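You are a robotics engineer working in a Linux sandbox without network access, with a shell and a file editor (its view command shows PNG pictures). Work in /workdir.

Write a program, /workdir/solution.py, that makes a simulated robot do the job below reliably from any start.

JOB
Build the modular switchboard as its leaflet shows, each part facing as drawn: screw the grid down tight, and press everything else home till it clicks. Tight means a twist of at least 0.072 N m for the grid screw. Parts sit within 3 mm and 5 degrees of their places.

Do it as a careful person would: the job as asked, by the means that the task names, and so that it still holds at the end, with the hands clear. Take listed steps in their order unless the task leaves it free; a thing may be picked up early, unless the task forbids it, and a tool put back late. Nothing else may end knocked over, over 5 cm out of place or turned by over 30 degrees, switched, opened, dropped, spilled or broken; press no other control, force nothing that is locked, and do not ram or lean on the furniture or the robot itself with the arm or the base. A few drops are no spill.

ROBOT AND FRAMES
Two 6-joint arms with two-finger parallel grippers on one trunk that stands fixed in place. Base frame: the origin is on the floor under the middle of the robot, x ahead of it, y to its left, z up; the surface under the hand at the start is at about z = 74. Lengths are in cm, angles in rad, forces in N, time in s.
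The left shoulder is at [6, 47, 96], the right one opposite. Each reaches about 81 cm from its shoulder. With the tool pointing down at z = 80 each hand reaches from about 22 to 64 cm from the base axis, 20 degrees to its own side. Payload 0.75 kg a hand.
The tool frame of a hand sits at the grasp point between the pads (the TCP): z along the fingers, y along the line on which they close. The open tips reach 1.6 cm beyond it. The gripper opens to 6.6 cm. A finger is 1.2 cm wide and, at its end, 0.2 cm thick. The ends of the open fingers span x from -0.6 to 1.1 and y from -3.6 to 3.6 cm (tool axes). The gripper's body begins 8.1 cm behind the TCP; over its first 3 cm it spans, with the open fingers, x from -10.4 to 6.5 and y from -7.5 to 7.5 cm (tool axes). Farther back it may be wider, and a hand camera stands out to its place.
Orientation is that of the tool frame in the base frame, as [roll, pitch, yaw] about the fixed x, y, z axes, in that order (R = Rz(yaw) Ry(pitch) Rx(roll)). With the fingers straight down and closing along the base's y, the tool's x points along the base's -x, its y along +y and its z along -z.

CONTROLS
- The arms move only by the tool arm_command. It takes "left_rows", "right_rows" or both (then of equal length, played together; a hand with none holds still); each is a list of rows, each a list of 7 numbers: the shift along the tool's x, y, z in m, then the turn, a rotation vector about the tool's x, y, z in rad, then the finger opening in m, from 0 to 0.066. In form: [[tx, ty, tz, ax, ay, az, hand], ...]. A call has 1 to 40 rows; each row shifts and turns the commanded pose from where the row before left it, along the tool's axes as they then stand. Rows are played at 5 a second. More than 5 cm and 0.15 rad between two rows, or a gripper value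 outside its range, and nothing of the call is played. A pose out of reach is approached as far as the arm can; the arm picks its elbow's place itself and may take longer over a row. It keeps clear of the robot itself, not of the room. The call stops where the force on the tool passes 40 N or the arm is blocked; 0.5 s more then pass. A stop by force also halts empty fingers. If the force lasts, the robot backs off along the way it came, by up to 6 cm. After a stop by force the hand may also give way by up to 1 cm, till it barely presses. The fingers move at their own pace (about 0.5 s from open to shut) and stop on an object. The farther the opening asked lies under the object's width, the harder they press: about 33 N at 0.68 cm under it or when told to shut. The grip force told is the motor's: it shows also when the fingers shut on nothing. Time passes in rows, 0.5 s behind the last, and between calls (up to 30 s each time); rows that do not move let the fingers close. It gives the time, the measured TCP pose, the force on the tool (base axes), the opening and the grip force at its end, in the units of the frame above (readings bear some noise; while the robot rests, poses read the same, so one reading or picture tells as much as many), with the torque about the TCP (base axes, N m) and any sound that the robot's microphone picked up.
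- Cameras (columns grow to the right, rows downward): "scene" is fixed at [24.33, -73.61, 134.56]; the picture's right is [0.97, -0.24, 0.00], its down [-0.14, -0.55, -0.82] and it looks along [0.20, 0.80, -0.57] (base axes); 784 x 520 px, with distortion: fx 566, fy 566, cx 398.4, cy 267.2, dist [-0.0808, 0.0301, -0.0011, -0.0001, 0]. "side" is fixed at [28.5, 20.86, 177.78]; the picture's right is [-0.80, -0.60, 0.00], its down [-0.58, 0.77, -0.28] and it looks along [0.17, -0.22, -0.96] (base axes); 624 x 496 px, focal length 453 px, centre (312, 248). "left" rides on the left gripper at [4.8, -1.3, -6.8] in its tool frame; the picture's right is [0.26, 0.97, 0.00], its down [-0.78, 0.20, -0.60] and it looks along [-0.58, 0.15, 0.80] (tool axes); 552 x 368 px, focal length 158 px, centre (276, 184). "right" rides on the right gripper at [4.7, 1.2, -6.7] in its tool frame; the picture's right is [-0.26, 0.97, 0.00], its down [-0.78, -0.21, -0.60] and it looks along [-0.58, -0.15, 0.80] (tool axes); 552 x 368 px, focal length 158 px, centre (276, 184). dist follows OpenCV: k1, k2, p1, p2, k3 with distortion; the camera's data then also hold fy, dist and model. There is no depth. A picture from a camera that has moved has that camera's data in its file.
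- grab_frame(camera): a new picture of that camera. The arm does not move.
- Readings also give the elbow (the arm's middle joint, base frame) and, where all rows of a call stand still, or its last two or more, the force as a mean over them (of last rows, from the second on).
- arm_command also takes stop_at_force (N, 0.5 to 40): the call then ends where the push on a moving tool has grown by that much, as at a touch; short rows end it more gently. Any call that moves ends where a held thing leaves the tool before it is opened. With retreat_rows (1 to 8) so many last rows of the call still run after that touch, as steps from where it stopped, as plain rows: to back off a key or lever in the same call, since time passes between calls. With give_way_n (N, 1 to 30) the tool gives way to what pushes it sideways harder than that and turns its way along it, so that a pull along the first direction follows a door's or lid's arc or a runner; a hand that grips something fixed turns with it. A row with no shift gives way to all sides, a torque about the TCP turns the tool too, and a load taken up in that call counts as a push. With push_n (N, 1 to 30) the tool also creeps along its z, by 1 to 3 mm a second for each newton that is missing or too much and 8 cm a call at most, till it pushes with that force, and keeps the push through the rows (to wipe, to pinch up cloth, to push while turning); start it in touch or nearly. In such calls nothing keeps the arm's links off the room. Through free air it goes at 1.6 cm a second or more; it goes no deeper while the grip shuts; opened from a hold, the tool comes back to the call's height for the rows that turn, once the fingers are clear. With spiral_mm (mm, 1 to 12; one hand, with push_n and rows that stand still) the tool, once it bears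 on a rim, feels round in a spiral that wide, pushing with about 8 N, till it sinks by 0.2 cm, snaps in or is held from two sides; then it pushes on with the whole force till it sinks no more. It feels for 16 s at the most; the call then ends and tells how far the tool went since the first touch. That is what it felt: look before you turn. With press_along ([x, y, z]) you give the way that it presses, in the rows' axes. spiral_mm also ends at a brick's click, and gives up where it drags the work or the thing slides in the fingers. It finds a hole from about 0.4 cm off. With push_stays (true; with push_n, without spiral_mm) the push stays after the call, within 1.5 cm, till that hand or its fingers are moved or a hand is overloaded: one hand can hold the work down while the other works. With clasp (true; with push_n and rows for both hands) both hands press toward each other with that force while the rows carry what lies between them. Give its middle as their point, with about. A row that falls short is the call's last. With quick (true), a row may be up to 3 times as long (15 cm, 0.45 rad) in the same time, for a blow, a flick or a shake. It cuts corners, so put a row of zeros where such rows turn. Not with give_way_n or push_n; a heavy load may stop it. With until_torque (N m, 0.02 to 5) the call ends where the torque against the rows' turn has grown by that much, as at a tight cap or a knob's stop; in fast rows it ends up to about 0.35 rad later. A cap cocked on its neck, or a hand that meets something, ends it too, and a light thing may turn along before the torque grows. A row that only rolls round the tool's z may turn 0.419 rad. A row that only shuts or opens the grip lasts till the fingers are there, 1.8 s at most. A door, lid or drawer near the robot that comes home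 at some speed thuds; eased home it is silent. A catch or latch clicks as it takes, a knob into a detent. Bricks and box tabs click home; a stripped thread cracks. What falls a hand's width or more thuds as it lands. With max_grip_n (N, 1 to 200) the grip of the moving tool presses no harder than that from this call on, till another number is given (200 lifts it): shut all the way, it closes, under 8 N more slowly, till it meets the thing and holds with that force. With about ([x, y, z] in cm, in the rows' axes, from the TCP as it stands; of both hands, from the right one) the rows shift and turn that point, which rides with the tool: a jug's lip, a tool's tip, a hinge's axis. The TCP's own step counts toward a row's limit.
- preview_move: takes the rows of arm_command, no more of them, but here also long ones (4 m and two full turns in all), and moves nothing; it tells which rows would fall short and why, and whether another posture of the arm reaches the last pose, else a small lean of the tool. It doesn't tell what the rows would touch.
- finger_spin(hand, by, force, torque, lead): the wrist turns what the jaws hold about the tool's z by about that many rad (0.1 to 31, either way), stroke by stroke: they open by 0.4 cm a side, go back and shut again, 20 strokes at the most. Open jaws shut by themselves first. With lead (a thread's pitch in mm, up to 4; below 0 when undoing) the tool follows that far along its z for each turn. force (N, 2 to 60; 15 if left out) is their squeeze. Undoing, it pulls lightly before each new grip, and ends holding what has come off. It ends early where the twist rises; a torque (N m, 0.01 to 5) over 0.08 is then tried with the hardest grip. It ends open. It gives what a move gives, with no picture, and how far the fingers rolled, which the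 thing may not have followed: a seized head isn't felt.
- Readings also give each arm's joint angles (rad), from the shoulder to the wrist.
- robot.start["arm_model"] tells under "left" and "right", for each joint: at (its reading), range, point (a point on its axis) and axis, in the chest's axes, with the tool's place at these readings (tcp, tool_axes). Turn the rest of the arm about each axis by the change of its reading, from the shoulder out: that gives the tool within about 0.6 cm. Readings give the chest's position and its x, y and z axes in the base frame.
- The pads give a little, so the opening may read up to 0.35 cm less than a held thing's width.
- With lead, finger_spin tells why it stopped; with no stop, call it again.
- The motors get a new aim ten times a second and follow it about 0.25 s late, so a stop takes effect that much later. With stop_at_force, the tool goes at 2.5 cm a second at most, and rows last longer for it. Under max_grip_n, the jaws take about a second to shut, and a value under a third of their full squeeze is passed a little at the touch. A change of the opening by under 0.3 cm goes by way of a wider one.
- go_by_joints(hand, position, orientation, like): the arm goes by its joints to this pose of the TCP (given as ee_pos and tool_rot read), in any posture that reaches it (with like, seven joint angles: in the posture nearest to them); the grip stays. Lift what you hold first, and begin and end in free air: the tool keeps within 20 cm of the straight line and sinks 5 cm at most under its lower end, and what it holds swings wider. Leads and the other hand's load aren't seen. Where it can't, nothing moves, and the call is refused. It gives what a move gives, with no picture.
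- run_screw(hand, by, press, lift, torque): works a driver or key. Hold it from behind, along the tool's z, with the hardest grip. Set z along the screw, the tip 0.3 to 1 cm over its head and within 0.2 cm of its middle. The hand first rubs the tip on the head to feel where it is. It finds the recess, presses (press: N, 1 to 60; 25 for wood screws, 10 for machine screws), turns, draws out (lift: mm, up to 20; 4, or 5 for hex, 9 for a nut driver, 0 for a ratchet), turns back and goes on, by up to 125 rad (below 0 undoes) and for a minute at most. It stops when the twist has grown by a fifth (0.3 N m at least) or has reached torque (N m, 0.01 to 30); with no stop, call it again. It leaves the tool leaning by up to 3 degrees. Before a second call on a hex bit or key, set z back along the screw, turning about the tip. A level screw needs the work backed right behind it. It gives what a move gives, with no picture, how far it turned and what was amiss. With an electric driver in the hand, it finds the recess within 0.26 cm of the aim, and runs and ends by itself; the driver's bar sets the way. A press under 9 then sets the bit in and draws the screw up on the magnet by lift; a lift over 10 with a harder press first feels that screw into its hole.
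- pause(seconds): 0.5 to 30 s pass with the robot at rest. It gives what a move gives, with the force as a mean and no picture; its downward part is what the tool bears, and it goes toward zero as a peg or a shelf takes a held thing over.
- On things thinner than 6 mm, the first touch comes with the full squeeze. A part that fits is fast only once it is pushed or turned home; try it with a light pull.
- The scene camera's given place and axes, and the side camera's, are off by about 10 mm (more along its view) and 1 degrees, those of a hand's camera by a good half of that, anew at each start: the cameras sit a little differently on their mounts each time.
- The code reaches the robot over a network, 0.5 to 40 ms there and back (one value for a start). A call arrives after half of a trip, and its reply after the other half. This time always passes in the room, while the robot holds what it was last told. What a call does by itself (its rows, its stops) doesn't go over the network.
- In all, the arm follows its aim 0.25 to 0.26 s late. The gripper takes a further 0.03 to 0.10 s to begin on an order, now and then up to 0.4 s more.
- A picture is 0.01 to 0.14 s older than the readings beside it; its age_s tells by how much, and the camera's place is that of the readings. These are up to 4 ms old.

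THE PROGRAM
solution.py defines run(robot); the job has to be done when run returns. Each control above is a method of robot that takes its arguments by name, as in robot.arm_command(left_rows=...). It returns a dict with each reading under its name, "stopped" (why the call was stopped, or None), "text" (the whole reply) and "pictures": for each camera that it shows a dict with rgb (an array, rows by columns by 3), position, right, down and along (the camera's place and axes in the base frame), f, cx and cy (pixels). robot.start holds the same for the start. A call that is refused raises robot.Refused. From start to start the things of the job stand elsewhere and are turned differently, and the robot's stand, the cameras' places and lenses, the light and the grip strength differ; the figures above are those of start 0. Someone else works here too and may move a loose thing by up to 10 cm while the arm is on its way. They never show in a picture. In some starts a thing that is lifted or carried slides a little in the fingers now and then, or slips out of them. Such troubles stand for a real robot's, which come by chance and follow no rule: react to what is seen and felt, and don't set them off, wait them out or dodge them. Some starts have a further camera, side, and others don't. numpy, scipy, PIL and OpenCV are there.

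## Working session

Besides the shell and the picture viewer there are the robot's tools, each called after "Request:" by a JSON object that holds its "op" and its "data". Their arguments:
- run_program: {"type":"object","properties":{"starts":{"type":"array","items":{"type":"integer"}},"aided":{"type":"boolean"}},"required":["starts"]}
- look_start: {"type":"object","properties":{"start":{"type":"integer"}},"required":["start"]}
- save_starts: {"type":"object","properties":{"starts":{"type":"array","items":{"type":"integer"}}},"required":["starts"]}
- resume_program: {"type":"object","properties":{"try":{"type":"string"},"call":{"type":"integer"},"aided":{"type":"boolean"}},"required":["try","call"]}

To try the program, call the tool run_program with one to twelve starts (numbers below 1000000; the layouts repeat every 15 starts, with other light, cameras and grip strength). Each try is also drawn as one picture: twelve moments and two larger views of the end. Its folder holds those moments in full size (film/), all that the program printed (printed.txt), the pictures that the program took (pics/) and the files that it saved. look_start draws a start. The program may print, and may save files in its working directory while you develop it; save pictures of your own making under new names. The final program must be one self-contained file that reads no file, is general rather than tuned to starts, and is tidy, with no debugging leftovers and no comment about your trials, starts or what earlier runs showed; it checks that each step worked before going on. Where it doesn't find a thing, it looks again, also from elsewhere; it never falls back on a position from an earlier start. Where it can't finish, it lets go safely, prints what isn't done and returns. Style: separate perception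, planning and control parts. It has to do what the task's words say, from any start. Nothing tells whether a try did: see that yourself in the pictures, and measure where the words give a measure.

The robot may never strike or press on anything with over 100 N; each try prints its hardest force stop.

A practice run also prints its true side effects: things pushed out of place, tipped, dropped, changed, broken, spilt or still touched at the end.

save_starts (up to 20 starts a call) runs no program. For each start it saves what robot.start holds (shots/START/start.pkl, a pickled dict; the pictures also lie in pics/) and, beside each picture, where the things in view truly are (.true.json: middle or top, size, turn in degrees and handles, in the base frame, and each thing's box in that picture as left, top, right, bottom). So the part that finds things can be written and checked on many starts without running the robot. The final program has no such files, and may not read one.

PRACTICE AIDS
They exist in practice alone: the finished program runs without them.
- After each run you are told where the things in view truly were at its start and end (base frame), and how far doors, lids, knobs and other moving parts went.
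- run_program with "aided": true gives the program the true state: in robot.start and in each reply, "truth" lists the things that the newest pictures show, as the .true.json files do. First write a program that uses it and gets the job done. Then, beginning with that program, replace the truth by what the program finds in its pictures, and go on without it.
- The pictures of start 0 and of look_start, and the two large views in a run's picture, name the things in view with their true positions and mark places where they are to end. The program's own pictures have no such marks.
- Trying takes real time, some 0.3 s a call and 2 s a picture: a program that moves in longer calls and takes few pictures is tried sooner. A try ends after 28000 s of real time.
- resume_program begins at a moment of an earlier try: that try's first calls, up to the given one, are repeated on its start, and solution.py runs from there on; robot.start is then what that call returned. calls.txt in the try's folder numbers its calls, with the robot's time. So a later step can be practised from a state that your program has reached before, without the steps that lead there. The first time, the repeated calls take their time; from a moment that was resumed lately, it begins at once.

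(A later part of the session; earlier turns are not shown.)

```bash
cd /workdir && sed -n 530,765p src/f_job.py
```

```text
            return True
        lag = self.lower(target, seat.entry - depth, 0.06) - (seat.entry - depth)
        if lag > 0.14 and seat.kind in MODULES:  # it may have caught on the rim and swung in the fingers
            pose, holds = arm.load.pose, arm.holds
            self.check_hold(arm.picture())
            say('swung', dd(difference(arm.load.pose, pose)))  #dbg
            if length(difference(arm.load.pose, pose)[3:]) > 3 * DEG:
                return False
            arm.load.pose, arm.holds = pose, holds
        return lag < 0.38

    def push_in(self, seat, target):
        """Lowers a load that is past the rim as far as the fingers may go, and pushes. Tells whether it is nearly home."""
        arm, clicks = self.arm, self.sounds["snap"]
        aside = shift(y=-0.08 * (seat.kind in MODULES))  # keeps a module's cap off its neighbour's
        for _ in range(3):
            target = aside @ target
            if self.lower(target, seat.release - 0.05, 0.1) < 0.95:
                break
            self.lower(aside @ target, 1.5, 0.1)
        else:
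            return False
        for factor in (1, 1.6):
            if seat.force and self.sounds["snap"] == clicks and (factor == 1 or self.height_over(target) > 0.35):
                arm.push(shift(z=self.height_over(target) - 0.3) @ target @ inverse(arm.load.pose), factor * seat.force)
                say('push', dd(difference(arm.tool @ arm.load.pose, target)), arm.force)  #dbg
        return self.sounds["snap"] > clicks or self.height_over(target) < 0.7

    def insert(self, seat, twist):
        """Sets the load into its seat, and presses it home if it can. A plate may be left hanging on the rim."""
        arm, clear = self.arm, seat.entry + (2.0 if seat.kind in MODULES else 1.0)
        self.travel(within_reach(arm, shift(z=clear) @ self.place_of(seat) @ twist @ inverse(arm.load.pose)))
        self.align(seat, twist, clear, 0.15, 3)
        for attempt, spot in enumerate(PECKS):
            target = self.align(seat, shift(*spot) @ twist, seat.entry + 0.42, 0.05, 3)
            entered = self.enter(seat, target)
            if (entered or attempt > 1) if seat.kind.plate else entered and self.push_in(seat, target):
                return
            blocked = self.height_over(target) > seat.entry + 0.35
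            self.lower(target, seat.entry + 0.42 + 1.5 * blocked, 0.15)
            if blocked:
                break
        raise Failure(f"the {seat.kind.name} does not go into its seat")

    def bring(self, seat):
        """Fetches a part for the seat; it changes hands or grasps on the mat where one grasp cannot do it."""
        for _ in range(10):
            parts = self.supply(seat.kind)
            part, carry = plan_carry(self.arms, parts, shift(z=seat.release) @ self.place_of(seat), self.things(), self.loose)
            if np.isinf(carry.cost):
                self.lose(part)
                self.snags.clear()
                raise Failure(f"no hand can take the {part.kind.name} where it lies")
            if part.kind is ROCKER and part.evidence < 8 and not part.inspected and tilt_of(part.pose) < 0.5:
                self.inspect(part)
                continue
            say('PLAN', part.kind.name, pp(part.pose), carry.arm.side, carry.cost, carry.final or pp(carry.goal), 'tool', pp(part.pose @ carry.take @ FINGERS_DOWN), pp(carry.goal @ inverse(carry.held) @ FINGERS_DOWN))  #dbg
            if carry.final and part.kind.plate:
                self.use(carry.arm).opening = carry.opening
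                self.travel(within_reach(carry.arm, shift(z=1.2) @ carry.goal @ inverse(carry.held)))
                self.sight_box()
                say('bearing', self.fit.found, self.fit.sought, pp(self.bearing @ self.place_of(seat)))  #dbg
            self.take(part, carry)
            if carry.final:
                twist = turn(yaw_of(inverse(self.place_of(seat)) @ carry.goal) * Z)
                if seat.kind is SCREW:
                    self.plant(seat, carry.goal)
                else:
                    self.insert(seat, twist)
                seat.part = self.let_go(carry.goal if seat.kind is SCREW else self.place_of(seat) @ twist)
                return self.built.append(seat.part)
            self.set_down(carry.goal)
        raise Failure(f"the {seat.kind.name} cannot be brought to its seat")

    def offset_of(self, seat):
        """How far the part is seen to be off its seat. One that is not in it at all counts as loose again."""
        picture, _ = self.sight_box(seat.part)
        part, others = seat.part, [self.box, *self.parts(seat.part)]
        home = shift(z=seat.pose[2, 3] - part.pose[2, 3]) @ part.pose
        if length(self.arm.tool[:2, 3] - home[:2, 3]) > 3:
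            self.view(apply(home, part.shape.high * Z), 13)
            picture, _ = self.sight_box(seat.part)
        fits = [locate([picture], Thing(part.shape, shift(z=rise) @ home), spread(0.08, 0.08, 0.3, 0.02, 0.02, 0.02),
                       (5, 3, 2), others) for rise in np.arange(0, seat.entry + 0.2, 0.45)]
        fit = max(fits, key=lambda fit: fit.share + 0.1 * (fit is fits[0]))
        say('offset', [(f.found, f.sought) for f in fits], dd(difference(fit.pose, home)))  #dbg
        if fit.share < 0.4:
            self.unseat(seat, None)
        if seat.kind is GRID and fit.pose[2, 3] < home[2, 3] + 0.2:
            part.pose = shift(*fit.pose[:2, 3], home[2, 3]) @ turn(yaw_of(fit.pose) * Z)
        return fit.pose, difference(fit.pose, home)

    def unseat(self, seat, pose):
        part, seat.part, seat.turned = seat.part, None, 0
        self.built.remove(part)
        self.loose.append(part)
        if pose is None:
            self.lose(part)
        else:
            part.pose = pose
        raise Failure(f"the {seat.kind.name} does not sit in its place")

    def touch(self, part, rise):
        """Sets both fingertips on the middle of a part that stands this high over its seat. Gives the tool's pose."""
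        top = apply(part.pose, part.kind.patches[0][2] * Z) + rise * Z
        arm, arm.opening, tool = plan_press(self.arms, part, top, self.things(part))
        self.use(arm)
        self.travel(within_reach(arm, shift(z=2) @ tool))
        tool = self.sight_box(part)[1] @ tool
        arm.go(shift(z=0.9) @ tool, 0.2)
        arm.settle(shift(z=0.9) @ tool)
        arm.go(shift(z=0.1) @ tool, 0.1)
        return tool

    def press(self, part, force, rise=0.0):
        tool = self.touch(part, rise)
        self.arm.push(shift(z=-0.15) @ tool, min(force, HARDEST))
        say('press', force, dd(difference(self.arm.tool, tool)), self.arm.force)  #dbg
        self.lift(2.5)

    def shuffle_in(self, seat):
        """Drags a plate that hangs on a rim with the fingertips till it drops in.

        The cover hangs by the end that has to move outwards, the grid by the end that has to move inwards.
        """
        for attempt in range(7):
            pose, offset = self.offset_of(seat)
            if offset[2] + 6 * abs(offset[3:5]).sum() < seat.entry - 0.33:
                return
            if attempt == 6 or length(offset[:2]) + 10 * abs(offset[5]) > 0.8:
                self.unseat(seat, pose)
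            way = np.sign(offset[0]) * (-1) ** (attempt + 1) * X
            if length(offset[3:5]) > 1.2 * DEG:
                way = unit(np.cross(Z, offset[3:])) * (1 if seat.kind is COVER else -1)
            tool = shift(z=-0.4) @ self.touch(seat.part, offset[2])
            self.arm.follow([shift(*step * way) @ tool for step in np.linspace(-0.05, 0.6 + 0.1 * attempt, 14)])
            say('drag', way, dd(difference(self.arm.tool, tool)), self.arm.force)  #dbg
            self.lift(2.5)

    def centre_grid(self):
        """Shifts the grid under its slack screws to the middle of the box; elsewhere the cover would jam the modules."""
        def misfit(offset):
            return (abs(offset[:2]) * [1, 0.8]).max() + 6 * abs(offset[5])

        for tolerance in (0.035, 0.04, 0.045, 0.05, 0.06):
            offset = self.sight_grid()
            if misfit(offset) < tolerance:
                return
            carry = plan_direct(self.arms, GRID, self.grid.pose, [self.grid.pose], self.things(self.grid))
            arm, goal = self.use(carry.arm), self.grid.pose @ carry.take
            arm.opening = carry.opening
            self.travel(within_reach(arm, shift(z=2) @ goal))
            goal = self.sight_box()[1] @ goal
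            arm.go(goal, 0.2)
            arm.settle(goal)
            bias, start = self.grid_offset([self.sight_box()[0]]) - offset, arm.tool
            arm.grip(carry.width - 0.4)
            for attempt in range(8):
                rest = self.grid_offset([self.sight_box()[0]]) - bias
                rest[1] = offset[1] + difference(arm.tool, start)[1]  # the box's ends hardly show from here
                if misfit(rest) < 0.015 + 0.003 * attempt:
                    break
                goal = nudged(goal, difference(arm.tool, goal) * [1, 1, 0, 0, 0, 1] - rest)
                arm.settle(goal, learn=False)
                say('nudge', dd(rest), dd(difference(arm.tool, start)), arm.force)  #dbg
            arm.grip(carry.opening)
            self.back_off()
        self.sight_grid()

    @property
    def all_latched(self):
        """Whether one more catch has been heard to take than to spring open since the last part was made fast."""
        return self.sounds["snap"] > self.sounds["pop"]

    def press_round(self, latest):
        """Presses on all that may have sprung out of its catch, the nearest first, till that has clicked again.

        The knob is left out, as a push on it unlatches the regulator that bears it.
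        """
        seats = [seat for seat in self.seats if seat.part and seat.force and seat.kind is not KNOB
                 and (seat.pose[2, 3] > FLOOR or self.grid is None)]
        seats.sort(key=lambda seat: length(seat.pose[:2, 3] - latest.pose[:2, 3]))
        for factor, seat in [(1, seats[0]), *((1.6, seat) for seat in seats * 2)]:
            if not self.all_latched:
                self.press(seat.part, factor * seat.force)

    def snap_home(self, seat):
        """Presses the part till it clicks, and then whatever was heard to spring out meanwhile."""
        for factor in (1, 1.7, 2.5):
            if self.all_latched or self.sounds["snap"] and seat.kind is KNOB:
                break
            pose, offset = self.offset_of(seat)
            if offset[2] > seat.entry - 0.15 or factor > 1 and offset[2] > 1.0:
                self.unseat(seat, pose)
            self.press(seat.part, factor * seat.force, max(offset[2] - 0.2, 0))
        if self.sounds["pop"]:
            self.press_round(seat)
        pose, offset = self.offset_of(seat)
        if length(offset[:3]) > (0.6 if self.all_latched else 0.3):
            self.unseat(seat, pose)
        self.sounds.clear()

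    def pinch(self, seat, grasp, force=200):
        """Shuts the fingers over a screw. Gives the width of what they hold."""
        arm = self.arm
        goal = self.sight_box(seat.part)[1] @ grasp
        arm.settle(shift(z=0.9) @ goal)
        for _ in range(5):
            arm.settle(goal, learn=False)
            if length(difference(arm.tool, goal)[:3] * [1, 1, 2]) < 0.12:
                break
        self.d = difference(arm.tool, goal)  #dbg
        arm.grip(0, max_grip_n=force)
        return arm.width

    def spin(self, seat, grasp, opening):
        """Turns a screw by one stroke of the wrist, the last ones with a light grip. Tells whether it was met."""
        arm, angle = self.arm, 0
        met = 0.6 < self.pinch(seat, grasp, 200 if seat.turned < THREAD / 2 else 9) < 1.05
        if met:
            before = arm.q[5]
            arm.roll(STROKE, until_torque=0.2)
            angle = abs(arm.q[5] - before)
            resists = arm.stopped or arm.width < EMPTY
            seat.turned += max(angle, STROKE / 2) + 2 * STROKE * bool(resists and seat.turned > 0.7 * THREAD)
        say('stroke', self.d[:3], angle, bool(arm.stopped), 'w', arm.width, arm.force[2], arm.torque[2], screws_truth(self))  #dbg
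        arm.grip(opening)
        self.lift(1.3)
        arm.roll(-angle)
        return met

    def start_thread(self, seat, grasp):
        """Gives a planted screw its first turns and a light pull. One that comes along is the hand's load again."""
        arm, screw = self.arm, seat.part
        if not sum(self.spin(seat, grasp, WIDE_PINCH) for _ in range(2)):
            self.unseat(seat, None)
```

```bash
cd /workdir && sed -n 1,400p src/c_perception.py
```

```text
# ======================================================================================
# Perception
# ======================================================================================

TONES = np.array([[1 / 3] * 3, [1, 0, -1], [-0.5, 1, -0.5]]).T  # lightness, red over blue, green over both


class Picture:
    """One picture of a hand camera, with the arm's state and the camera's pose in the work frame."""

    def __init__(self, shot, joints, opening, mount, camera):
        self.rgb = cv2.GaussianBlur(np.asarray(shot["rgb"], np.float32), (0, 0), 0.7)
        self.focal = shot["f"]
        self.middle = np.array([shot["cx"], shot["cy"]]) - 0.5
        self.size = np.array(self.rgb.shape[1::-1])
        self.joints, self.opening, self.mount, self.camera = joints, opening, mount, camera
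        fingers = np.zeros(self.rgb.shape[:2], np.uint8)
        for corners in self.project(apply(self.tool, finger_corners(opening))):
            for piece in np.concatenate([corners[:-1], corners[1:]], 1):
                cv2.fillConvexPoly(fingers, cv2.convexHull(np.round(piece).astype(np.int32)), 1)
        self.fingers = cv2.dilate(fingers, np.ones((9, 9), np.uint8)) > 0

    @property
    def eye(self):
        return self.camera[:3, 3]

    @property
    def tool(self):
        return self.camera @ inverse(self.mount)

    def project(self, points):
        local = (points - self.eye) @ self.camera[:3, :3]
        return local[..., :2] / np.maximum(local[..., 2:], 0.02) * self.focal + self.middle

    def shows(self, points):
        """Whether the points lie in the picture, and off the fingers or between them."""
        pixels, tool = self.project(points), self.tool
        inside = np.clip(pixels, 4, self.size - 5)
        between = (abs((points - tool[:3, 3]) @ tool[:3, :3]) < [4, self.opening / 2 + 0.25, 3]).all(-1)
        return (inside == pixels).all(-1) & (between | ~self.fingers[inside[..., 1].astype(int), inside[..., 0].astype(int)])

    def colours(self, pixels):
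        flat = pixels.reshape(-1, 2).astype(np.float32)
        padded = np.resize(flat, (len(flat) // 1024 + 1, 1024, 2))
        values = cv2.remap(self.rgb, padded, None, cv2.INTER_LINEAR, borderMode=cv2.BORDER_REPLICATE)
        return values.reshape(-1, 3)[:len(flat)].reshape(pixels.shape[:-1] + (3,))

    def tones(self, points):
        return np.log(self.colours(self.project(points)) + 8) @ TONES

    def mat_tone(self):
        points = lattice(np.arange(MAT_X[0] + 0.7, MAT_X[1]), np.arange(MAT_Y[0] + 0.5, MAT_Y[1]), [0])
        points = points[self.shows(points)]
        points = points[~self.blocked(points, [Thing(BOX)], 0.3)]
        tones = self.tones(points[np.argsort(length(points - self.eye))])
        tones = tones[tones[:, 1] < -0.15][:300]
        return np.median(tones, 0) if len(tones) > 10 else np.array([4.4, -0.35, 0.01])

    def blocked(self, points, things, margin=-0.03):
        hidden = np.zeros(len(points), bool)
        rays = unit(points - self.eye)
        for thing in things:
            near = ~hidden & (length(np.cross(rays, thing.pose[:3, 3] - self.eye)) < thing.shape.radius + 0.5)
            if near.any():
                hidden[near] = thing.meets(self.eye, points[near], margin) < 0.999
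        return hidden


@dataclass
class Fit:
    pose: np.ndarray
    information: np.ndarray
    sought: int
    found: int
    contrast: float  # like found, but faint edges such as wood grain count for little

    @property
    def share(self):
        return self.found / max(self.sought, 1)

    @property
    def score(self):
        return self.contrast / (self.sought + 3)


def edge_points(picture, thing, others, spacing=6.0):
    """Points along the edges of the thing that the picture should show, and the edges' normals in it."""
    edges = apply(thing.pose, thing.shape.outline(apply(inverse(thing.pose), picture.eye)))
    along = edges[:, 1] - edges[:, 0]
    sight = edges.mean(1) - picture.eye
    counts = np.minimum(length(np.cross(along, sight)) / length(sight) ** 2 * picture.focal / spacing + 0.85, 60)
    index = np.repeat(np.arange(len(edges)), counts.astype(int))
    fractions = (np.arange(len(index)) - np.searchsorted(index, index) + 0.8) / (counts.astype(int)[index] + 0.6)
    points = edges[index, 0] + fractions[:, None] * along[index]
    pixels = picture.project(points)
    tangents = unit(picture.project(points + 1e-3 * along[index]) - pixels)
    keep = picture.shows(points) & (length(points - picture.eye) < 55)
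    keep[keep] = ~picture.blocked(points[keep], [thing, *others])
    return points[keep], tangents[keep, ::-1] * [-1, 1]


def nearest_edges(picture, pixels, normals, reach):
    """Where the colour changes most within reach of the pixels, along the normals, and by how much."""
    steps = np.arange(-reach - 1.5, reach + 1.6, 0.5)
    sideways = np.array([-2, -0.7, 0.7, 2])[:, None, None, None] * (normals[:, ::-1] * [-1, 1])[:, None]
    profile = picture.colours(pixels[:, None] + steps[:, None] * normals[:, None] + sideways).mean(0)
    change = length(profile[:, 2:] - profile[:, :-2])
    before, at, after, steps = change[:, :-2], change[:, 1:-1], change[:, 2:], steps[2:-2]
    score = ((at >= before) & (at > after)) * np.sqrt(at) * np.exp(-0.5 * (steps / (0.6 * reach)) ** 2)
    best = np.arange(len(pixels)), score.argmax(1)
    bend = np.minimum(before[best] - 2 * at[best] + after[best], -1e-6)
    offsets = steps[best[1]] + np.clip(0.25 * (before[best] - after[best]) / bend, -0.5, 0.5)
    return pixels + offsets[:, None] * normals, at[best] * (score[best] > 0)


def fit_edges(sights, pose, covariance, reaches, others=()):
    """Moves a pose, within its covariance, till the edges of the things that ride on it match the pictures.

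    Each sight is a picture with these things, placed relative to the pose; the others may hide them.
    """
    guess, stiffness = pose, np.linalg.inv(covariance)
    for reach in reaches:
        local, planes, depths, strengths = [], [], [], []
        for picture, things in sights:
            placed = [Thing(thing.shape, pose @ thing.pose) for thing in things]
            for thing in placed:
                points, normals = edge_points(picture, thing, [t for t in (*placed, *others) if t is not thing])
                pixels, strength = nearest_edges(picture, picture.project(points), normals, reach)
                view = inverse(picture.camera)[:3]
                planes.append(np.c_[normals * picture.focal, ((picture.middle - pixels) * normals).sum(1)] @ view)
                depths.append(np.tile(view[2], (len(points), 1)))
                local.append(apply(inverse(pose), points))
                strengths.append(strength)
        local, planes, depths, strengths = map(np.concatenate, (local, planes, depths, strengths))
        for scale in np.maximum(reach * 0.5 ** np.arange(5), 0.2 * reach + 0.2):
            points = apply(pose, local)
            depth = np.maximum((points * depths[:, :3]).sum(1) + depths[:, 3], 0.1)
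            misses = ((points * planes[:, :3]).sum(1) + planes[:, 3]) / depth
            slopes = np.c_[planes[:, :3], np.cross(points - pose[:3, 3], planes[:, :3])] / depth[:, None]
            weights = np.minimum(strengths / 8, 1) ** 2 / (1 + (misses / scale) ** 2) ** 2 / max(1, scale) ** 2
            information = slopes.T @ (slopes * weights[:, None])
            pull = slopes.T @ (weights * misses) + stiffness @ difference(pose, guess)
            pose = nudged(pose, -np.linalg.solve(information + stiffness, pull))
    contrast = strengths / (strengths + 10) @ np.exp(-0.5 * (misses / 0.8) ** 2)
    return Fit(pose, information, len(misses), int(((abs(misses) < 1) & (strengths > 3)).sum()), contrast)


class Calibration:
    """Where one arm's tool and camera truly are, learnt from pictures of its fingers and of the bench."""

    OFFSETS, SAG, ORIGIN, MOUNT = slice(0, 6), slice(6, 12), slice(12, 15), slice(15, 21)
    PRIOR = np.array([0.04, 0.02, 0.02, 0.05, 0.05, 0.05] + [0.01] * 6 + [30, 30, 0.5] + [0.7] * 3 + [0.012] * 3)
    SCATTER = spread(0.05, 0.05, 0.05, 0.003, 0.003, 0.003)

    def __init__(self, linkage, given_mount):
        self.linkage, self.given_mount = linkage, given_mount
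        self.guess = np.zeros(len(self.PRIOR))
        self.guess[self.ORIGIN] = 45, 0, MAT_HEIGHT
        self.values, self.covariance = self.guess.copy(), spread(*self.PRIOR)
        self.stiffness = np.linalg.inv(self.covariance)
        self.views = []

    @property
    def mount(self):
        return nudged(self.given_mount, self.values[self.MOUNT])

    @property
    def base(self):
        """The robot's base frame in the work frame."""
        return shift(*-self.values[self.ORIGIN])

    def error(self, q):
        return self.values[self.OFFSETS] + self.values[self.SAG] * self.linkage.weight_levers(q)

    def tool(self, q):
        return self.base @ self.linkage.pose(q + self.error(q))

    def joints(self, tools):
        """What the motors read when the tool is at these poses of the work frame."""
        true = self.linkage.joints(inverse(self.base) @ tools)
        return true - self.error(true - self.error(true))

    def camera(self, q):
        """The camera's pose, and its step for a unit change of each calibration value."""
        tool, motion = self.linkage.motion(q + self.error(q))
        camera = tool @ self.mount
        motion = lever(camera[:3, 3] - tool[:3, 3]) @ motion
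        return self.base @ camera, np.hstack([motion, motion * self.linkage.weight_levers(q), -np.eye(6, 3),
                                              np.kron(np.eye(2), tool[:3, :3])])

    def learn_mount(self, mount, information):
        known = np.linalg.inv(np.linalg.inv(information + np.eye(6)) + spread(*[0.015] * 3, *[0.002] * 3))
        block_of = self.MOUNT, self.MOUNT
        self.stiffness[block_of] = np.diag(self.PRIOR[self.MOUNT] ** -2) + known
        self.values[self.MOUNT] = self.guess[self.MOUNT] = difference(mount, self.given_mount)
        self.covariance = np.linalg.inv(self.stiffness)

    def learn_view(self, q, camera, information):
        self.views.append((q, camera, np.linalg.inv(np.linalg.inv(information + 1e-3 * np.eye(6)) + self.SCATTER)))
        if len(self.views) > 60:
            del self.views[20]
        for _ in range(4 if len(self.views) < 12 else 1):
            stiffness, pull = self.stiffness.copy(), self.stiffness @ (self.guess - self.values)
            for joints, seen, weight in self.views:
                expected, slopes = self.camera(joints)
                miss = difference(seen, expected)
                if len(self.views) > 8:
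                    weight = weight / np.sqrt(1 + miss @ weight @ miss / 12)
                stiffness += slopes.T @ weight @ slopes
                pull += slopes.T @ weight @ miss
            self.covariance = np.linalg.inv(stiffness)
            self.values = self.values + self.covariance @ pull

    def revise(self, pictures, things):
        """Learns anew from all these pictures, each fitted with the knowledge of all. Tells how well they fit."""
        fits = []
        for picture in pictures:
            picture.camera = self.camera(picture.joints)[0]
            fits.append(hunt_camera(picture, 4 * self.doubt(picture.joints), things))
            picture.camera = fits[-1].pose
        self.views = []
        for picture, fit in zip(pictures, fits):
            if fit.share > 0.75:
                self.learn_view(picture.joints, fit.pose, fit.information)
        return np.median([fit.share for fit in fits])

    def doubt(self, q):
        """The covariance of the camera's pose."""
        slopes = self.camera(q)[1]
        return slopes @ self.covariance @ slopes.T + 2 * self.SCATTER


def locate(pictures, thing, covariance, reaches, others=()):
    """Fits the pose of one thing to the pictures."""
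    return fit_edges([(picture, [Thing(thing.shape)]) for picture in pictures], thing.pose, covariance, reaches, others)


def locate_camera(sights, covariance, reaches, others=()):
    """Fits the pose of the camera, the same in all the sights, to things whose places are known."""
    camera = sights[0][0].camera
    riding = [(picture, [Thing(t.shape, inverse(camera) @ t.pose) for t in things]) for picture, things in sights]
    fit = fit_edges(riding, camera, covariance, reaches, others)
    return replace(fit, pose=camera @ inverse(fit.pose) @ camera)


def hunt_camera(picture, covariance, things, others=()):
    """Fits a camera whose pose is in wide doubt; each fit is tried again from where it would be one edge off."""
    expected = picture.camera
    blur = picture.focal * np.sqrt(np.trace(covariance[:3, :3]) / picture.eye[2] ** 2 + np.trace(covariance[3:, 3:]))
    reaches = [reach for reach in (14, 9, 6, 4) if reach < 3 * blur] + [3, 2]
    best = locate_camera([(picture, things)], covariance, reaches, others)
    at_box = lever(BOX_TOP * Z - picture.eye)[:3]
    steps = covariance @ at_box.T @ np.linalg.inv(at_box @ covariance @ at_box.T + spread(0.05, 0.05, 0.1))
    for _ in range(4 if blur > 4 or best.share < 0.85 else 0):
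        fits = [best]
        for step in np.r_[steps.T, -steps.T] * np.tile([1, 1, 1.5], 2)[:, None]:
            picture.camera = nudged(best.pose, step)
            fits.append(locate_camera([(picture, things)], covariance, (6, 4, 3, 2), others))
        best = max(fits, key=lambda fit: fit.score + 0.01 * (fit is best))
        if best is fits[0]:
            break
    picture.camera = expected
    return best


def place_camera(picture, covariance, things, others, load):
    """Fits the camera to near things, whose edges may lie close together or behind the load in the hand."""
    expected, best = picture.camera, None
    for x, y in ((0, 0), (0.25, 0), (-0.25, 0), (0, 0.25), (0, -0.25)):
        picture.camera = shift(x, y) @ expected
        for reaches, margin in (((6, 4, 3), 0.2), ((2, 2), 0.1)):
            held = [Thing(load.shape.grown(margin), picture.tool @ load.pose)] if load else []
            fit = locate_camera([(picture, things)], covariance, reaches, others + held)
            picture.camera = fit.pose
        if best is None or fit.share > best.share + 0.03:
            best = fit
        if best.share > 0.92:
            break
    return best


def find_mount(pictures):
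    """The camera's pose in the tool frame, from pictures of the dark fingers before a light wall."""
    given = pictures[0].mount
    offsets = lattice(*[np.linspace(-1.8, 1.8, 25)] * 3)
    contrast, sights = 0, []
    for picture in pictures:
        picture.camera = given
        picture.fingers[:] = False
        fingers = Thing(Shape(finger_edges(picture.opening, picture.eye)))
        points, normals = edge_points(picture, fingers, [], 12)
        cores = np.c_[0.3 + 0 * points[:, 0], np.sign(points[:, 1]) * (picture.opening / 2 + 0.55), 0 * points[:, 0]]
        normals *= np.sign(((picture.project(points) - picture.project(cores)) * normals).sum(1))[:, None]
        pixels = picture.project(points - offsets[:, None])
        for distance in (-5, -2, 2, 5):
            light = np.minimum(picture.colours(pixels + distance * normals).mean(-1), 130)
            contrast = contrast + np.sign(distance) * light.sum(1)
        sights.append((picture, [fingers]))
    for picture in pictures:
        picture.camera = shift(*offsets[np.argmax(contrast)]) @ given
    return locate_camera(sights, spread(*Calibration.PRIOR[Calibration.MOUNT]), (8, 4, 2))


def find_box(picture):
    """The camera's pose in the work frame, from a picture whose camera is roughly placed over the mat."""
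    cell = 0.5
    axis = np.arange(-50, 50, cell)
    points = lattice(axis, axis, [BOX_TOP - 1]).reshape(len(axis), len(axis), 3)
    rgb = picture.colours(picture.project(points)) + 10
    wood = np.clip((rgb[..., 0] - rgb[..., 2]) / (rgb[..., 0] + rgb[..., 2]) - 0.1, -0.25, 0.25) * picture.shows(points)
    near = np.arange(-18, 18.1, cell)
    candidates = []
    for yaw in np.arange(-16, 17, 4) * DEG:
        gap = (abs(apply(turn(-yaw * Z), lattice(near, near, [0]))[:, :2]) - [BOX_X, BOX_Y]).max(1)
        pattern = ((gap < 0.3) * 1.0 - 1.3 * ((gap > 0.3) & (gap < 4))).reshape(len(near), len(near))
        match = cv2.filter2D(wood, -1, pattern, borderType=cv2.BORDER_CONSTANT)
        x, y, _ = points.reshape(-1, 3)[match.argmax()]
        candidates.append((match.max(), turn(-yaw * Z) @ shift(-x, -y) @ picture.camera))
    fits = []
    for _, camera in sorted(candidates, key=lambda candidate: -candidate[0])[:4]:
        about_box = lever(camera[:3, 3] - BOX_TOP * Z)
        covariance = about_box @ spread(2, 2, 2, 0.07, 0.07, 0.07) @ about_box.T
        for scale in (0.95, 1.0, 1.05):
            picture.camera = shift(*camera[:3, 3] * (scale - 1)) @ camera
            picture.camera = locate_camera([(picture, [Thing(BOX)])], covariance, (8, 5, 3)).pose
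            fits.append(locate_camera([(picture, [Thing(BOX), Thing(BENCH)])], covariance, (6, 3, 2)))
    picture.camera = max(fits, key=lambda fit: fit.contrast).pose
    return hunt_camera(picture, covariance, [Thing(BOX), Thing(BENCH)])


def colour_miss(pictures, part, others):
    """How badly the colours of the part's patches match the pictures, from 0 to 1."""
    spots = np.array(part.kind.patches)
    points, normals = apply(part.pose, spots[:, :3]), spots[:, 3:6] @ part.pose[:3, :3].T
    upright = 1 - np.maximum(normals[:, 2:], 0)
    expected, tolerance = spots[:, 6:9] - upright * [0.9, 0, 0], spots[:, 9:] + upright * [0.3, 0.1, 0.02]
    misses, weights = np.zeros(len(spots)), np.zeros(len(spots))
    for picture in pictures:
        sight = picture.eye - points
        weight = picture.shows(points) * np.maximum((unit(sight) * normals).sum(1) - 0.3, 0) * (20 / length(sight)) ** 3
        weight *= ~picture.blocked(points + 0.05 * normals, [part, *others])
        errors = picture.tones(points) - picture.mat_tone - expected
        hand_shadow = np.interp(length(sight).mean(), [9, 18], [0.9, 0.1])
        errors[:, 0] -= np.clip(weight @ errors[:, 0] / (weight.sum() + 1e-9), -hand_shadow, 0.1)
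        squares = ((errors / tolerance) ** 2).sum(1)
        misses, weights = misses + weight * squares / (squares + 4), weights + weight
    counts = np.minimum(weights, 0.5 * weights.max()) * (1 - 0.7 * upright[:, 0])
    return float(counts @ (misses / (weights + 1e-9)) / counts.sum()) if counts.any() else 1.0


def rocker_evidence(pictures, part, others):
    """The log odds that a rocker's raised end, whose walls lie in shade, is where its pose has it."""
    evidence = 0.0
    for picture in pictures:
        side = np.sign(apply(inverse(part.pose), picture.eye)[1])
        xs = np.r_[np.linspace(1.0, 1.75, 6), -np.linspace(1.0, 1.75, 6)]
        wall, top = (apply(part.pose, lattice(xs, [side * y], [z])) for y, z in ((0.9, 3.65), (0.45, 3.77)))
        foot, head, along = picture.project(apply(part.pose, [(1.4, 0, 3.5), (1.4, 0, 3.8), (0, 0, 3.5)]))
        width = abs(np.linalg.det([head - foot, unit(along - foot)]))
        if width > 0.7 and picture.shows(wall).all() and not picture.blocked(wall, others, 0.1).any():
            shade = (picture.tones(top) - picture.tones(wall))[:, 0] @ np.sign(xs) / 6
            evidence += np.clip(50 * (width - 0.4) * shade, -12, 12)
    return evidence


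def arrow_evidence(pictures, part, others):
    """The log odds that the grid's yellow arrow points the way that its pose has it."""
    evidence = 0.0
    points = apply(part.pose, lattice([-0.42, 0.42], [-0.42, 0.42], [0.5]))
    for picture in pictures:
        if picture.shows(points).all() and not picture.blocked(points, others).any():
            evidence += np.clip(15 * picture.tones(points)[:, 1] @ [1, 1, -1, -1], -12, 12)
    return evidence


FACING_SIGNS = {ROCKER: rocker_evidence, GRID: arrow_evidence}
CELL = 0.125
WAYS = unit(np.concatenate([np.roll(lattice(*[np.tan(np.arange(-2, 3) * 18 * DEG)] * 2, [1]), i, 1) for i in range(3)]))
SURE, LIKELY = 0.7, 0.42  # the marks from which on a part counts as seen: anywhere, and where it was before


def edge_field(pictures, low, high, height, things):
    """How edges run on a level plane where the pictures agree: complex numbers at twice their normals' angle."""
    rows, columns = np.ceil(np.subtract(high, low) / CELL / 4).astype(int)
    coarse = lattice(low[0] + CELL * (4 * np.arange(rows) + 1.5), low[1] + CELL * (4 * np.arange(columns) + 1.5), [height])
    plane = np.array([[0, CELL, low[0]], [CELL, 0, low[1]], [0, 0, height], [0, 0, 1]])
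    size = 4 * columns, 4 * rows
    total, weights = np.zeros(size[::-1], np.complex64), 0.02
    for picture in pictures:
        distance = length(coarse - picture.eye)
        weight = picture.shows(coarse) * (distance < 36) * (picture.eye[2] - height) / distance * (15 / distance) ** 2
        weight[weight > 0] *= ~picture.blocked(coarse[weight > 0], things)
        if weight.max() > 0:
            lens = np.array([[picture.focal, 0, picture.middle[0]], [0, picture.focal, picture.middle[1]], Z])
            flat = cv2.warpPerspective(picture.rgb, lens @ inverse(picture.camera)[:3] @ plane, size,
                                       flags=cv2.WARP_INVERSE_MAP | cv2.INTER_LINEAR, borderMode=cv2.BORDER_REPLICATE)
            slopes = cv2.Scharr(flat, -1, 0, 1, scale=1 / 32) + 1j * cv2.Scharr(flat, -1, 1, 0, scale=1 / 32)
            squares = np.einsum("ijk,ijk->ij", slopes, slopes)
            weight = cv2.resize(np.maximum(weight, 0).reshape(rows, columns).astype(np.float32), size)
```

```bash
cd /workdir && sed -n 400,700p src/c_perception.py
```

```text
            weight = cv2.resize(np.maximum(weight, 0).reshape(rows, columns).astype(np.float32), size)
            total += squares * (weight / (abs(squares) + 60))
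            weights += weight
    return total / weights


def top_outline(shape, pose):
    """The main edges of a shape as seen from above: their height, and points and directions as complex numbers."""
    eye = apply(inverse(pose), 6 * shape.radius * Z)
    points, ways = [], []
    for start, end in shape.outline(eye):
        way = pose[:3, :3] @ (end - start)
        count = int(length(way[:2]) / 0.05)
        points += [start + (i + 0.5) / count * (end - start) for i in range(count)]
        ways += [unit(way[:2])] * count
    shown = ~shape.hides(eye, np.array(points))
    points, ways = apply(pose, points)[shown], np.array(ways)[shown]
    height = np.percentile(points[:, 2], 55, method="nearest")
    level = abs(points[:, 2] - height) < 0.3
    return round(height, 2), points[level, :2] @ [1, 1j], ways[level] @ [1, 1j]


def outline_matches(field, points, ways, sector, count):
    """The places (from the field's corner) and the yaws within the sector at which an outline lies best."""
    radius = abs(points).max()
    stride = 4 if radius > 8 else 1
    cell = stride * CELL
    field = field.reshape(len(field) // stride, stride, -1, stride).mean((1, 3))
    half = int(radius / cell) + 3
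    yaws = np.linspace(0, sector, int(sector * radius / (2.5 * cell)) + 1, endpoint=False)
    best, best_yaw = np.full(field.shape, -1.0, np.float32), np.zeros(field.shape)
    for yaw in yaws:
        spots, pattern = points * np.exp(1j * yaw) / cell, np.zeros((2 * half + 1,) * 2, np.complex64)
        np.add.at(pattern, tuple(np.round([spots.real, spots.imag]).astype(int) + half), -ways ** 2 * np.exp(2j * yaw))
        match = sum(cv2.filter2D(np.ascontiguousarray(of(field)), -1, np.ascontiguousarray(of(pattern)),
                                 borderType=cv2.BORDER_CONSTANT) for of in (np.real, np.imag)) / len(points)
        best, best_yaw = np.maximum(best, match), np.where(match > best, yaw, best_yaw)
    peaks = np.argwhere((best == cv2.dilate(best, np.ones((13, 13)))) & (best > 0.2 / stride ** 0.5))
    peaks = peaks[np.argsort(-best[tuple(peaks.T)])[:count]]
    return [(peak * cell + (cell - CELL) / 2, best_yaw[tuple(peak)]) for peak in peaks]


def nearest_pictures(pictures, thing, count):
    points = apply(thing.pose, thing.shape.surface())
    worth = np.array([p.shows(points).mean() / length(p.eye - points.mean(0)) ** 2 for p in pictures])
    return [pictures[i] for i in np.argsort(-worth)[:count] if worth[i] > max(0.25 * worth.max(), 3e-4)]


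def examine(pictures, kind, pose, others, habit=0.0):
    """Fits a part of this kind near the pose and turns it the right way round. Gives it with a mark of about 1.

    The habit is by how much another way round must look better than the given one.
    """
    pictures = nearest_pictures(pictures, Thing(kind.shape, pose), 6)
    turns = kind.turns(kind.outlines)[:kind.outlines // kind.symmetry]
    if min(colour_miss(pictures, Part(kind, pose @ t), others) for t in turns) > 0.66:
        return 0.0, None
    tilt = 0.01 if tilt_of(pose) < 0.05 or kind is DRIVER else 0.1
    scale = pictures[0].focal / length(pictures[0].eye - pose[:3, 3])
    reaches = [reach for reach in (9, 6, 4) if reach < scale * (0.3 + 0.04 * kind.shape.radius)] + [3, 2]
    about_foot = lever(-HANDLE * pose[:3, 2] * (kind is DRIVER))
    covariance = about_foot @ spread(0.3, 0.3, 0.04 + tilt, tilt, tilt, 0.1) @ about_foot.T
    fits = [locate(pictures, Thing(kind.shape, pose @ shift(z=along)), covariance, reaches, others)
            for along in ((0, 0.8, -0.8, 1.6) if kind is DRIVER else (0,))]
    pose = max(fits, key=lambda fit: fit.share).pose
    unhidden = sum(len(edge_points(picture, Thing(kind.shape, pose), [])[0]) for picture in pictures)
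    marked = []
    for t in turns:
        fit = locate(pictures, Thing(kind.shape, pose @ t), covariance / 4, [2], others)
        part = Part(kind, fit.pose)
        part.evidence = FACING_SIGNS[kind](pictures, part, others) if kind in FACING_SIGNS and tilt_of(pose) < 0.5 else 0.0
        marked.append((fit.found / max(fit.sought + 3, 0.75 * unhidden) + 0.25 - colour_miss(pictures, part, others), part))
    return max(marked, key=lambda entry: entry[0] + 0.1 * entry[1].evidence + habit * (entry is marked[0]))


def recognise(pictures, part, others):
    """Looks for a known part within a few millimetres of its pose. Gives a mark, and the part as it is seen."""
    best = 0.0, None
    for x, y in ((0, 0), (0, 0.5), (0, -0.5), (0.5, 0), (-0.5, 0)):
        mark, seen = examine(pictures, part.kind, shift(x, y) @ part.pose, others, habit=0.1)
        if mark > best[0] + 0.04:
            best = mark, seen
        if best[0] > 0.95:
            break
    return best


def overlap(part, others):
    core = apply(part.pose, (part.shape.surface() + part.shape.surface().mean(0)) / 2)
    return any(other.distance(core).min() < 0 or part.distance(apply(other.pose, other.shape.centres)).min() < 0
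               for other in others)


def can_rest(part, things):
    """Whether something bears the part, and nothing else takes up its room."""
    footprint = apply(part.pose, part.shape.surface())
    footprint[:, 2] = footprint[:, 2].min()
    return min(thing.distance(footprint).min() for thing in things) < 0.3 and not overlap(part, things)


def find_parts(pictures, kinds, areas, things):
    """Finds parts of these kinds, each at most as often as it is listed, that rest on the areas (low, high, z)."""
    found, fields = [], {}
    for _, group in itertools.groupby(sorted(kinds, key=lambda k: -k.shape.radius), lambda k: k.shape.radius > 2.5):
        wanted, marked, known = list(group), [], [*things, *found]
        for kind, area in itertools.product(dict.fromkeys(wanted), range(len(areas))):
            low, high, z = np.subtract(areas[area][0], 4), np.add(areas[area][1], 4), areas[area][2]
            rest, outlines = (lying_poses(kind)[0], 1) if kind is DRIVER else (shift(), kind.outlines)
            height, points, ways = top_outline(kind.shape, rest)
            if (area, height) not in fields:
                fields[area, height] = edge_field(pictures, low, high, z + height, known)
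            count = int(np.clip(np.prod(high - low) / 60, 4, 14))
            for place, yaw in outline_matches(fields[area, height], points, ways, 2 * np.pi / outlines, count):
                if (place > 3).all() and (place < high - low - 3).all():
                    marked.append(examine(pictures, kind, shift(*low + place, z) @ turn(yaw * Z) @ rest, known))
        for mark, part in sorted(marked, key=lambda entry: -entry[0]):
            if mark > 0.4: part.mark = mark  #dbg
            if mark > SURE and part.kind in wanted and can_rest(part, [*things, *found]):
                wanted.remove(part.kind)
                found.append(part)
    return found


def ground_under(points, things):
    """The points, set down from high above onto the things."""
    sky, low = 1e5 * Z, points * [1, 1, 0] + TABLE_Z * Z
    fractions = np.minimum(np.min([thing.meets(sky, low) for thing in things], 0), 1)
    return sky + fractions[:, None] * (low - sky)


def rested(kind, pose, things):
    """The pose, set level on what bears it if it is nearly so."""
    for rest in (shift(), *lying_poses(kind)[:1]):
        if abs(tilt_of(pose) - tilt_of(rest)) < 0.4 / kind.shape.radius:
            hinge = unit(np.cross(Z, pose[:3, 2])) * (tilt_of(rest) - tilt_of(pose))
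            level = nudged(pose @ shift(*kind.shape.middle), np.r_[0, 0, 0, hinge]) @ shift(*-kind.shape.middle)
            feet = apply(level, kind.shape.edges[:, 0])
            gap = (feet - ground_under(feet, things))[:, 2].min()
            if abs(gap) < 0.4 and not kind.plate:
                return shift(z=-gap) @ level
    return pose


def strange_edges(picture, things, width):
    """The edges that none of the things explains, widened to so many pixels, as cosines and sines of twice their angle."""
    slopes = cv2.Scharr(picture.rgb, -1, 0, 1, scale=1 / 32) - 1j * cv2.Scharr(picture.rgb, -1, 1, 0, scale=1 / 32)
    squares = np.einsum("ijk,ijk->ij", slopes, slopes)
    strange = np.ones(squares.shape, np.float32)
    for thing in things:
        points = edge_points(picture, thing, [other for other in things if other is not thing], 2.0)[0]
        strange[tuple(np.round(picture.project(points)).astype(int).T[::-1])] = 0
    squares *= cv2.erode(strange, np.ones((5, 5))) / (abs(squares) + 60)
    wide = cv2.dilate(np.dstack([squares.real, squares.imag, -squares.real, -squares.imag]), np.ones((width, width)))
    return cv2.GaussianBlur(wide[..., :2] - wide[..., 2:], (0, 0), width / 3)


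def evidence_in_space(pictures, points, cell, colours, things):
    """For each point, how much the pictures speak for an edge through it along each of the WAYS, and for each colour."""
    forms, matches, weights = np.zeros((len(points), 3, 3)), np.zeros((len(points), len(colours))), 0.3
    for picture in pictures:
        weight = picture.shows(points) * np.minimum(15 / length(points - picture.eye), 1) ** 2
        weight[weight > 0] *= ~picture.blocked(points[weight > 0], things, -cell / 2)
        seen, weights = np.flatnonzero(weight), weights + weight
        pixels = picture.project(points[seen])
        width = 2 * int(0.7 * cell * picture.focal / length(points.mean(0) - picture.eye)) + 1
        edges = strange_edges(picture, things, max(width, 3))[tuple(np.round(pixels).astype(int).T[::-1])] @ [1, -1j]
        slants = (pixels - picture.middle) @ [1, 1j] / picture.focal
        images = picture.camera[:3, :2] @ [1, 1j] - slants[:, None] * picture.camera[:3, 2]
        edges *= weight[seen] / (1 + abs(slants) ** 2 / 2)
        forms[seen] += (edges[:, None, None] * images[:, None] * images[..., None]).real
        errors = ((picture.tones(points[seen]) - picture.mat_tone)[:, None] - colours[:, :3] + [0.4, 0, 0])
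        matches[seen] += weight[seen, None] * 3 / (3 + length(errors / (colours[:, 3:] + [0.3, 0.07, 0.02])) ** 2)
    edges = forms.reshape(-1, 9) @ (WAYS[:, None] * WAYS[..., None]).reshape(-1, 9).T
    return np.float32(np.c_[edges, matches].T / weights)


def tumbles(kind, step):
    """All turns of a part that differ in outline, about a step apart; a plate does not turn over."""
    count = round(np.pi / 2 / step)
    for tilt in np.linspace(0, np.pi, 2 * count + 1)[:count // 2 + 2 if kind.plate else None]:
        spins = max(4 * round(count * np.sin(tilt)) // kind.outlines * (kind.outlines < ROUND), 1)
        for spin, yaw in itertools.product(kind.turns(spins * kind.outlines)[:spins], kind.turns(4 * count)):
            yield yaw @ turn(tilt * X) @ spin


def guess_fallen(pictures, kind, around, reach, things):
    """Poses, the likeliest first, in which a part may have fallen onto the things within reach of a point."""
    shape, spots = kind.shape, np.array(kind.patches)
    radius = length(shape.high - shape.middle)
    cell = 0.22 * np.sqrt(radius)
    rim, half = int(radius / cell) + 2, int(reach / cell)
    across = cell * np.arange(-half - rim, half + rim + 1)
    heights = np.arange(TABLE_Z - cell, FACE + min(2 * radius, 7), cell)
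    points = lattice(around[0] + across, around[1] + across, heights)
    strides = np.array([len(across) * len(heights), len(heights), 1])
    colours, hues = np.unique(spots[:, 6:], axis=0, return_inverse=True)
    evidence = evidence_in_space(pictures, points, cell, colours, things).ravel()
    ground = np.repeat(np.float32(ground_under(points[::len(heights)], things)[:, 2] - heights[0]), len(heights))
    columns = lattice(*[np.arange(rim, rim + 2 * half + 1)] * 2, [0]).astype(int) @ strides
    guesses = []
    for rotation in tumbles(kind, min(2.4 * cell / radius, 0.4)):
        pose = rotation @ shift(*-shape.middle)
        eyes = apply(inverse(pose), ring(3 * radius, 5 * radius))
        edges = shape.outline(eyes.mean(0))
        ends = np.cumsum(length(edges[:, 1] - edges[:, 0]))
        index, fractions = np.divmod(np.interp(np.arange(0.5, 80) / 80 * ends[-1], np.r_[0, ends], range(len(ends) + 1)), 1)
        starts, stops = edges[index.astype(int)].transpose(1, 0, 2)
        samples = starts + fractions[:, None] * (stops - starts)
        shown = sum(~shape.hides(eye, samples) for eye in eyes) ** 2
        facing = np.maximum(spots[:, 3:6] @ pose[2, :3] + 0.4, 0)
        weights = np.r_[shown / shown.sum(), 0.7 * facing / facing.sum()].astype(np.float32)
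        layers = np.r_[abs((stops - starts) @ pose[:3, :3].T @ WAYS.T).argmax(1), len(WAYS) + hues.ravel()]
        offsets = layers * len(points) + np.round(apply(pose, np.r_[samples, spots[:, :3]]) / cell).astype(int) @ strides
        feet = apply(pose, samples[::2])
        rises = (ground[np.round(0.8 * feet[:, :2] / cell).astype(int) @ strides[:2, None] + columns] - feet[:, 2:]).max(0)
        places = columns + np.round(rises / cell).astype(int)
        scores = weights[weights > 0] @ evidence.take(offsets[weights > 0, None] + places, mode="clip")
        best = scores.argmax()
        guesses.append((scores[best], shift(*points[columns[best]] + rises[best] * Z) @ pose))
    return sorted(guesses, key=lambda guess: -guess[0])


def find_fallen(pictures, kind, around, reach, things):
    """Looks for a part that lies anyhow within reach of a point. Gives the best mark, and the part as it is seen."""
    tried, marked = [], [(0.0, None)]
    for _, pose in guess_fallen(pictures, kind, around, reach, things):
        corners, guess = apply(pose, kind.shape.corners()), Thing(kind.shape, pose)
        nearest = nearest_pictures(pictures, guess, 4)
        if nearest and all(length(corners - other).mean() > 0.6 * np.sqrt(kind.shape.radius) for other in tried):
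            tried.append(corners)
            fit = locate(nearest, guess, spread(0.4, 0.4, 0.4, 0.15, 0.15, 0.15), (7, 5, 4, 3), things)
            if fit.share > 0.45 and can_rest(Thing(kind.shape, fit.pose), things):
                marked.append(examine(pictures, kind, rested(kind, fit.pose, things), things))
            if len(tried) == 25 or marked[-1][0] > 0.95:
                break
    find_fallen.marked = marked  #dbg
    return max(marked, key=lambda entry: entry[0])


def specks(picture, points, window):
    """How much the picture, at a lattice of points, stands out from the ground within a window of them."""
    rgb = picture.colours(picture.project(points))
    change = np.log((rgb + 8) / (cv2.medianBlur(np.uint8(rgb), window) + 8.0)) @ TONES
    return np.float32(np.clip(length(change * [1, 1.5, 1.5]) - 0.08, 0, 0.5) * picture.shows(points))


def match_screw(pictures, point, things):
    """Fits a screw's silhouette to the specks near a point. Gives a mark of about 1, and the screw as it is seen."""
    cell, offsets, views = 0.08, lattice(*[np.linspace(-0.8, 0.8, 17)] * 3), []
    for picture in pictures:
        if picture.shows(point[None])[0] and not picture.blocked(point[None], things)[0]:
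            across = unit(np.cross(point - picture.eye, X))
            axes = np.array([across, unit(np.cross(point - picture.eye, across))])
            patch = specks(picture, point + cell * lattice(*[range(-40, 41)] * 2).reshape(81, 81, 2) @ axes, 27)
            views.append((axes, patch, tuple(np.round(offsets @ axes.T / cell + 20).astype(int).T)))
    if len(views) < 2:
        return 0.0, None
    drums = [np.array(circle(r, z - h) + circle(r, z + h))[:, 0] for _, _, z, r, _, h, _ in SCREW.shape.solids]
    marked = []
    for rotation in tumbles(SCREW, 0.17):
        pose, marks = rotation @ shift(*-SCREW.shape.middle), 0
        for axes, patch, places in views:
            figure = np.zeros((41, 41), np.float32)
            for rims in drums:
                cv2.fillConvexPoly(figure, cv2.convexHull(np.int32(apply(pose, rims) @ axes[::-1].T / cell + 20.5)), 1)
            match = cv2.matchTemplate(patch, cv2.GaussianBlur(figure, (0, 0), 1.3), cv2.TM_CCOEFF_NORMED)
            marks = marks + (0.3 * match + 0.7 * cv2.dilate(match, np.ones((5, 5))))[places] / len(views)
        marked.append((marks.max(), shift(*point + offsets[marks.argmax()]) @ pose))
    mark, pose = max(marked, key=lambda entry: entry[0])
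    return mark, Part(SCREW, rested(SCREW, pose, things))


def find_screws(pictures, around, reach, things):
    """Looks for screws that lie anyhow within reach of a point. Gives the likeliest ones, each after its mark."""
    axis = np.arange(-reach - 2, reach + 2, 0.2)
    points = ground_under(lattice(around[0] + axis, around[1] + axis, [0]), things) + 0.35 * Z
    total, weights = 0, 0.3
    for picture in pictures:
        weight = picture.shows(points) * ~picture.blocked(points, things) * (15 / length(points - picture.eye)) ** 2
        total, weights = total + weight * specks(picture, points.reshape(len(axis), -1, 3), 11).ravel(), weights + weight
    total = (total / weights).reshape(len(axis), -1)
    alone = cv2.GaussianBlur(total, (0, 0), 2) - 2 * cv2.GaussianBlur(total, (0, 0), 6)
    peaks = np.flatnonzero(alone == cv2.dilate(alone, np.ones((11, 11))))
    peaks = peaks[abs(points[peaks, :2] - around[:2]).max(1) < reach]
    peaks = peaks[np.argsort(-alone.ravel()[peaks])[:6]]
    find_screws.peaks = points[peaks], alone.ravel()[peaks]  #dbg
    return sorted((match_screw(pictures, point, things) for point in points[peaks]), key=lambda entry: -entry[0])


def locate_held(picture, shape, holds):
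    """Fits the pose, in the tool's frame, of the part between the fingers.

    It is near one of the given holds, unless it has slid or swung. Gives the fit and the hold to expect from now on.
    """
    tool, tiny = picture.tool, shape.high[0] < 0.5
    axes = np.kron(np.eye(2), tool[:3, :3]) @ lever(holds[0][:3, 3] - PAD)

    def fitted(hold, play, reaches):
        covariance = axes @ spread(play, 0.04, play, 0.07 if tiny else 0.02, 0.3 * play, 0.02) @ axes.T
        fit = locate([picture], Thing(shape, tool @ hold), covariance, reaches)
        return replace(fit, pose=inverse(tool) @ fit.pose)
```

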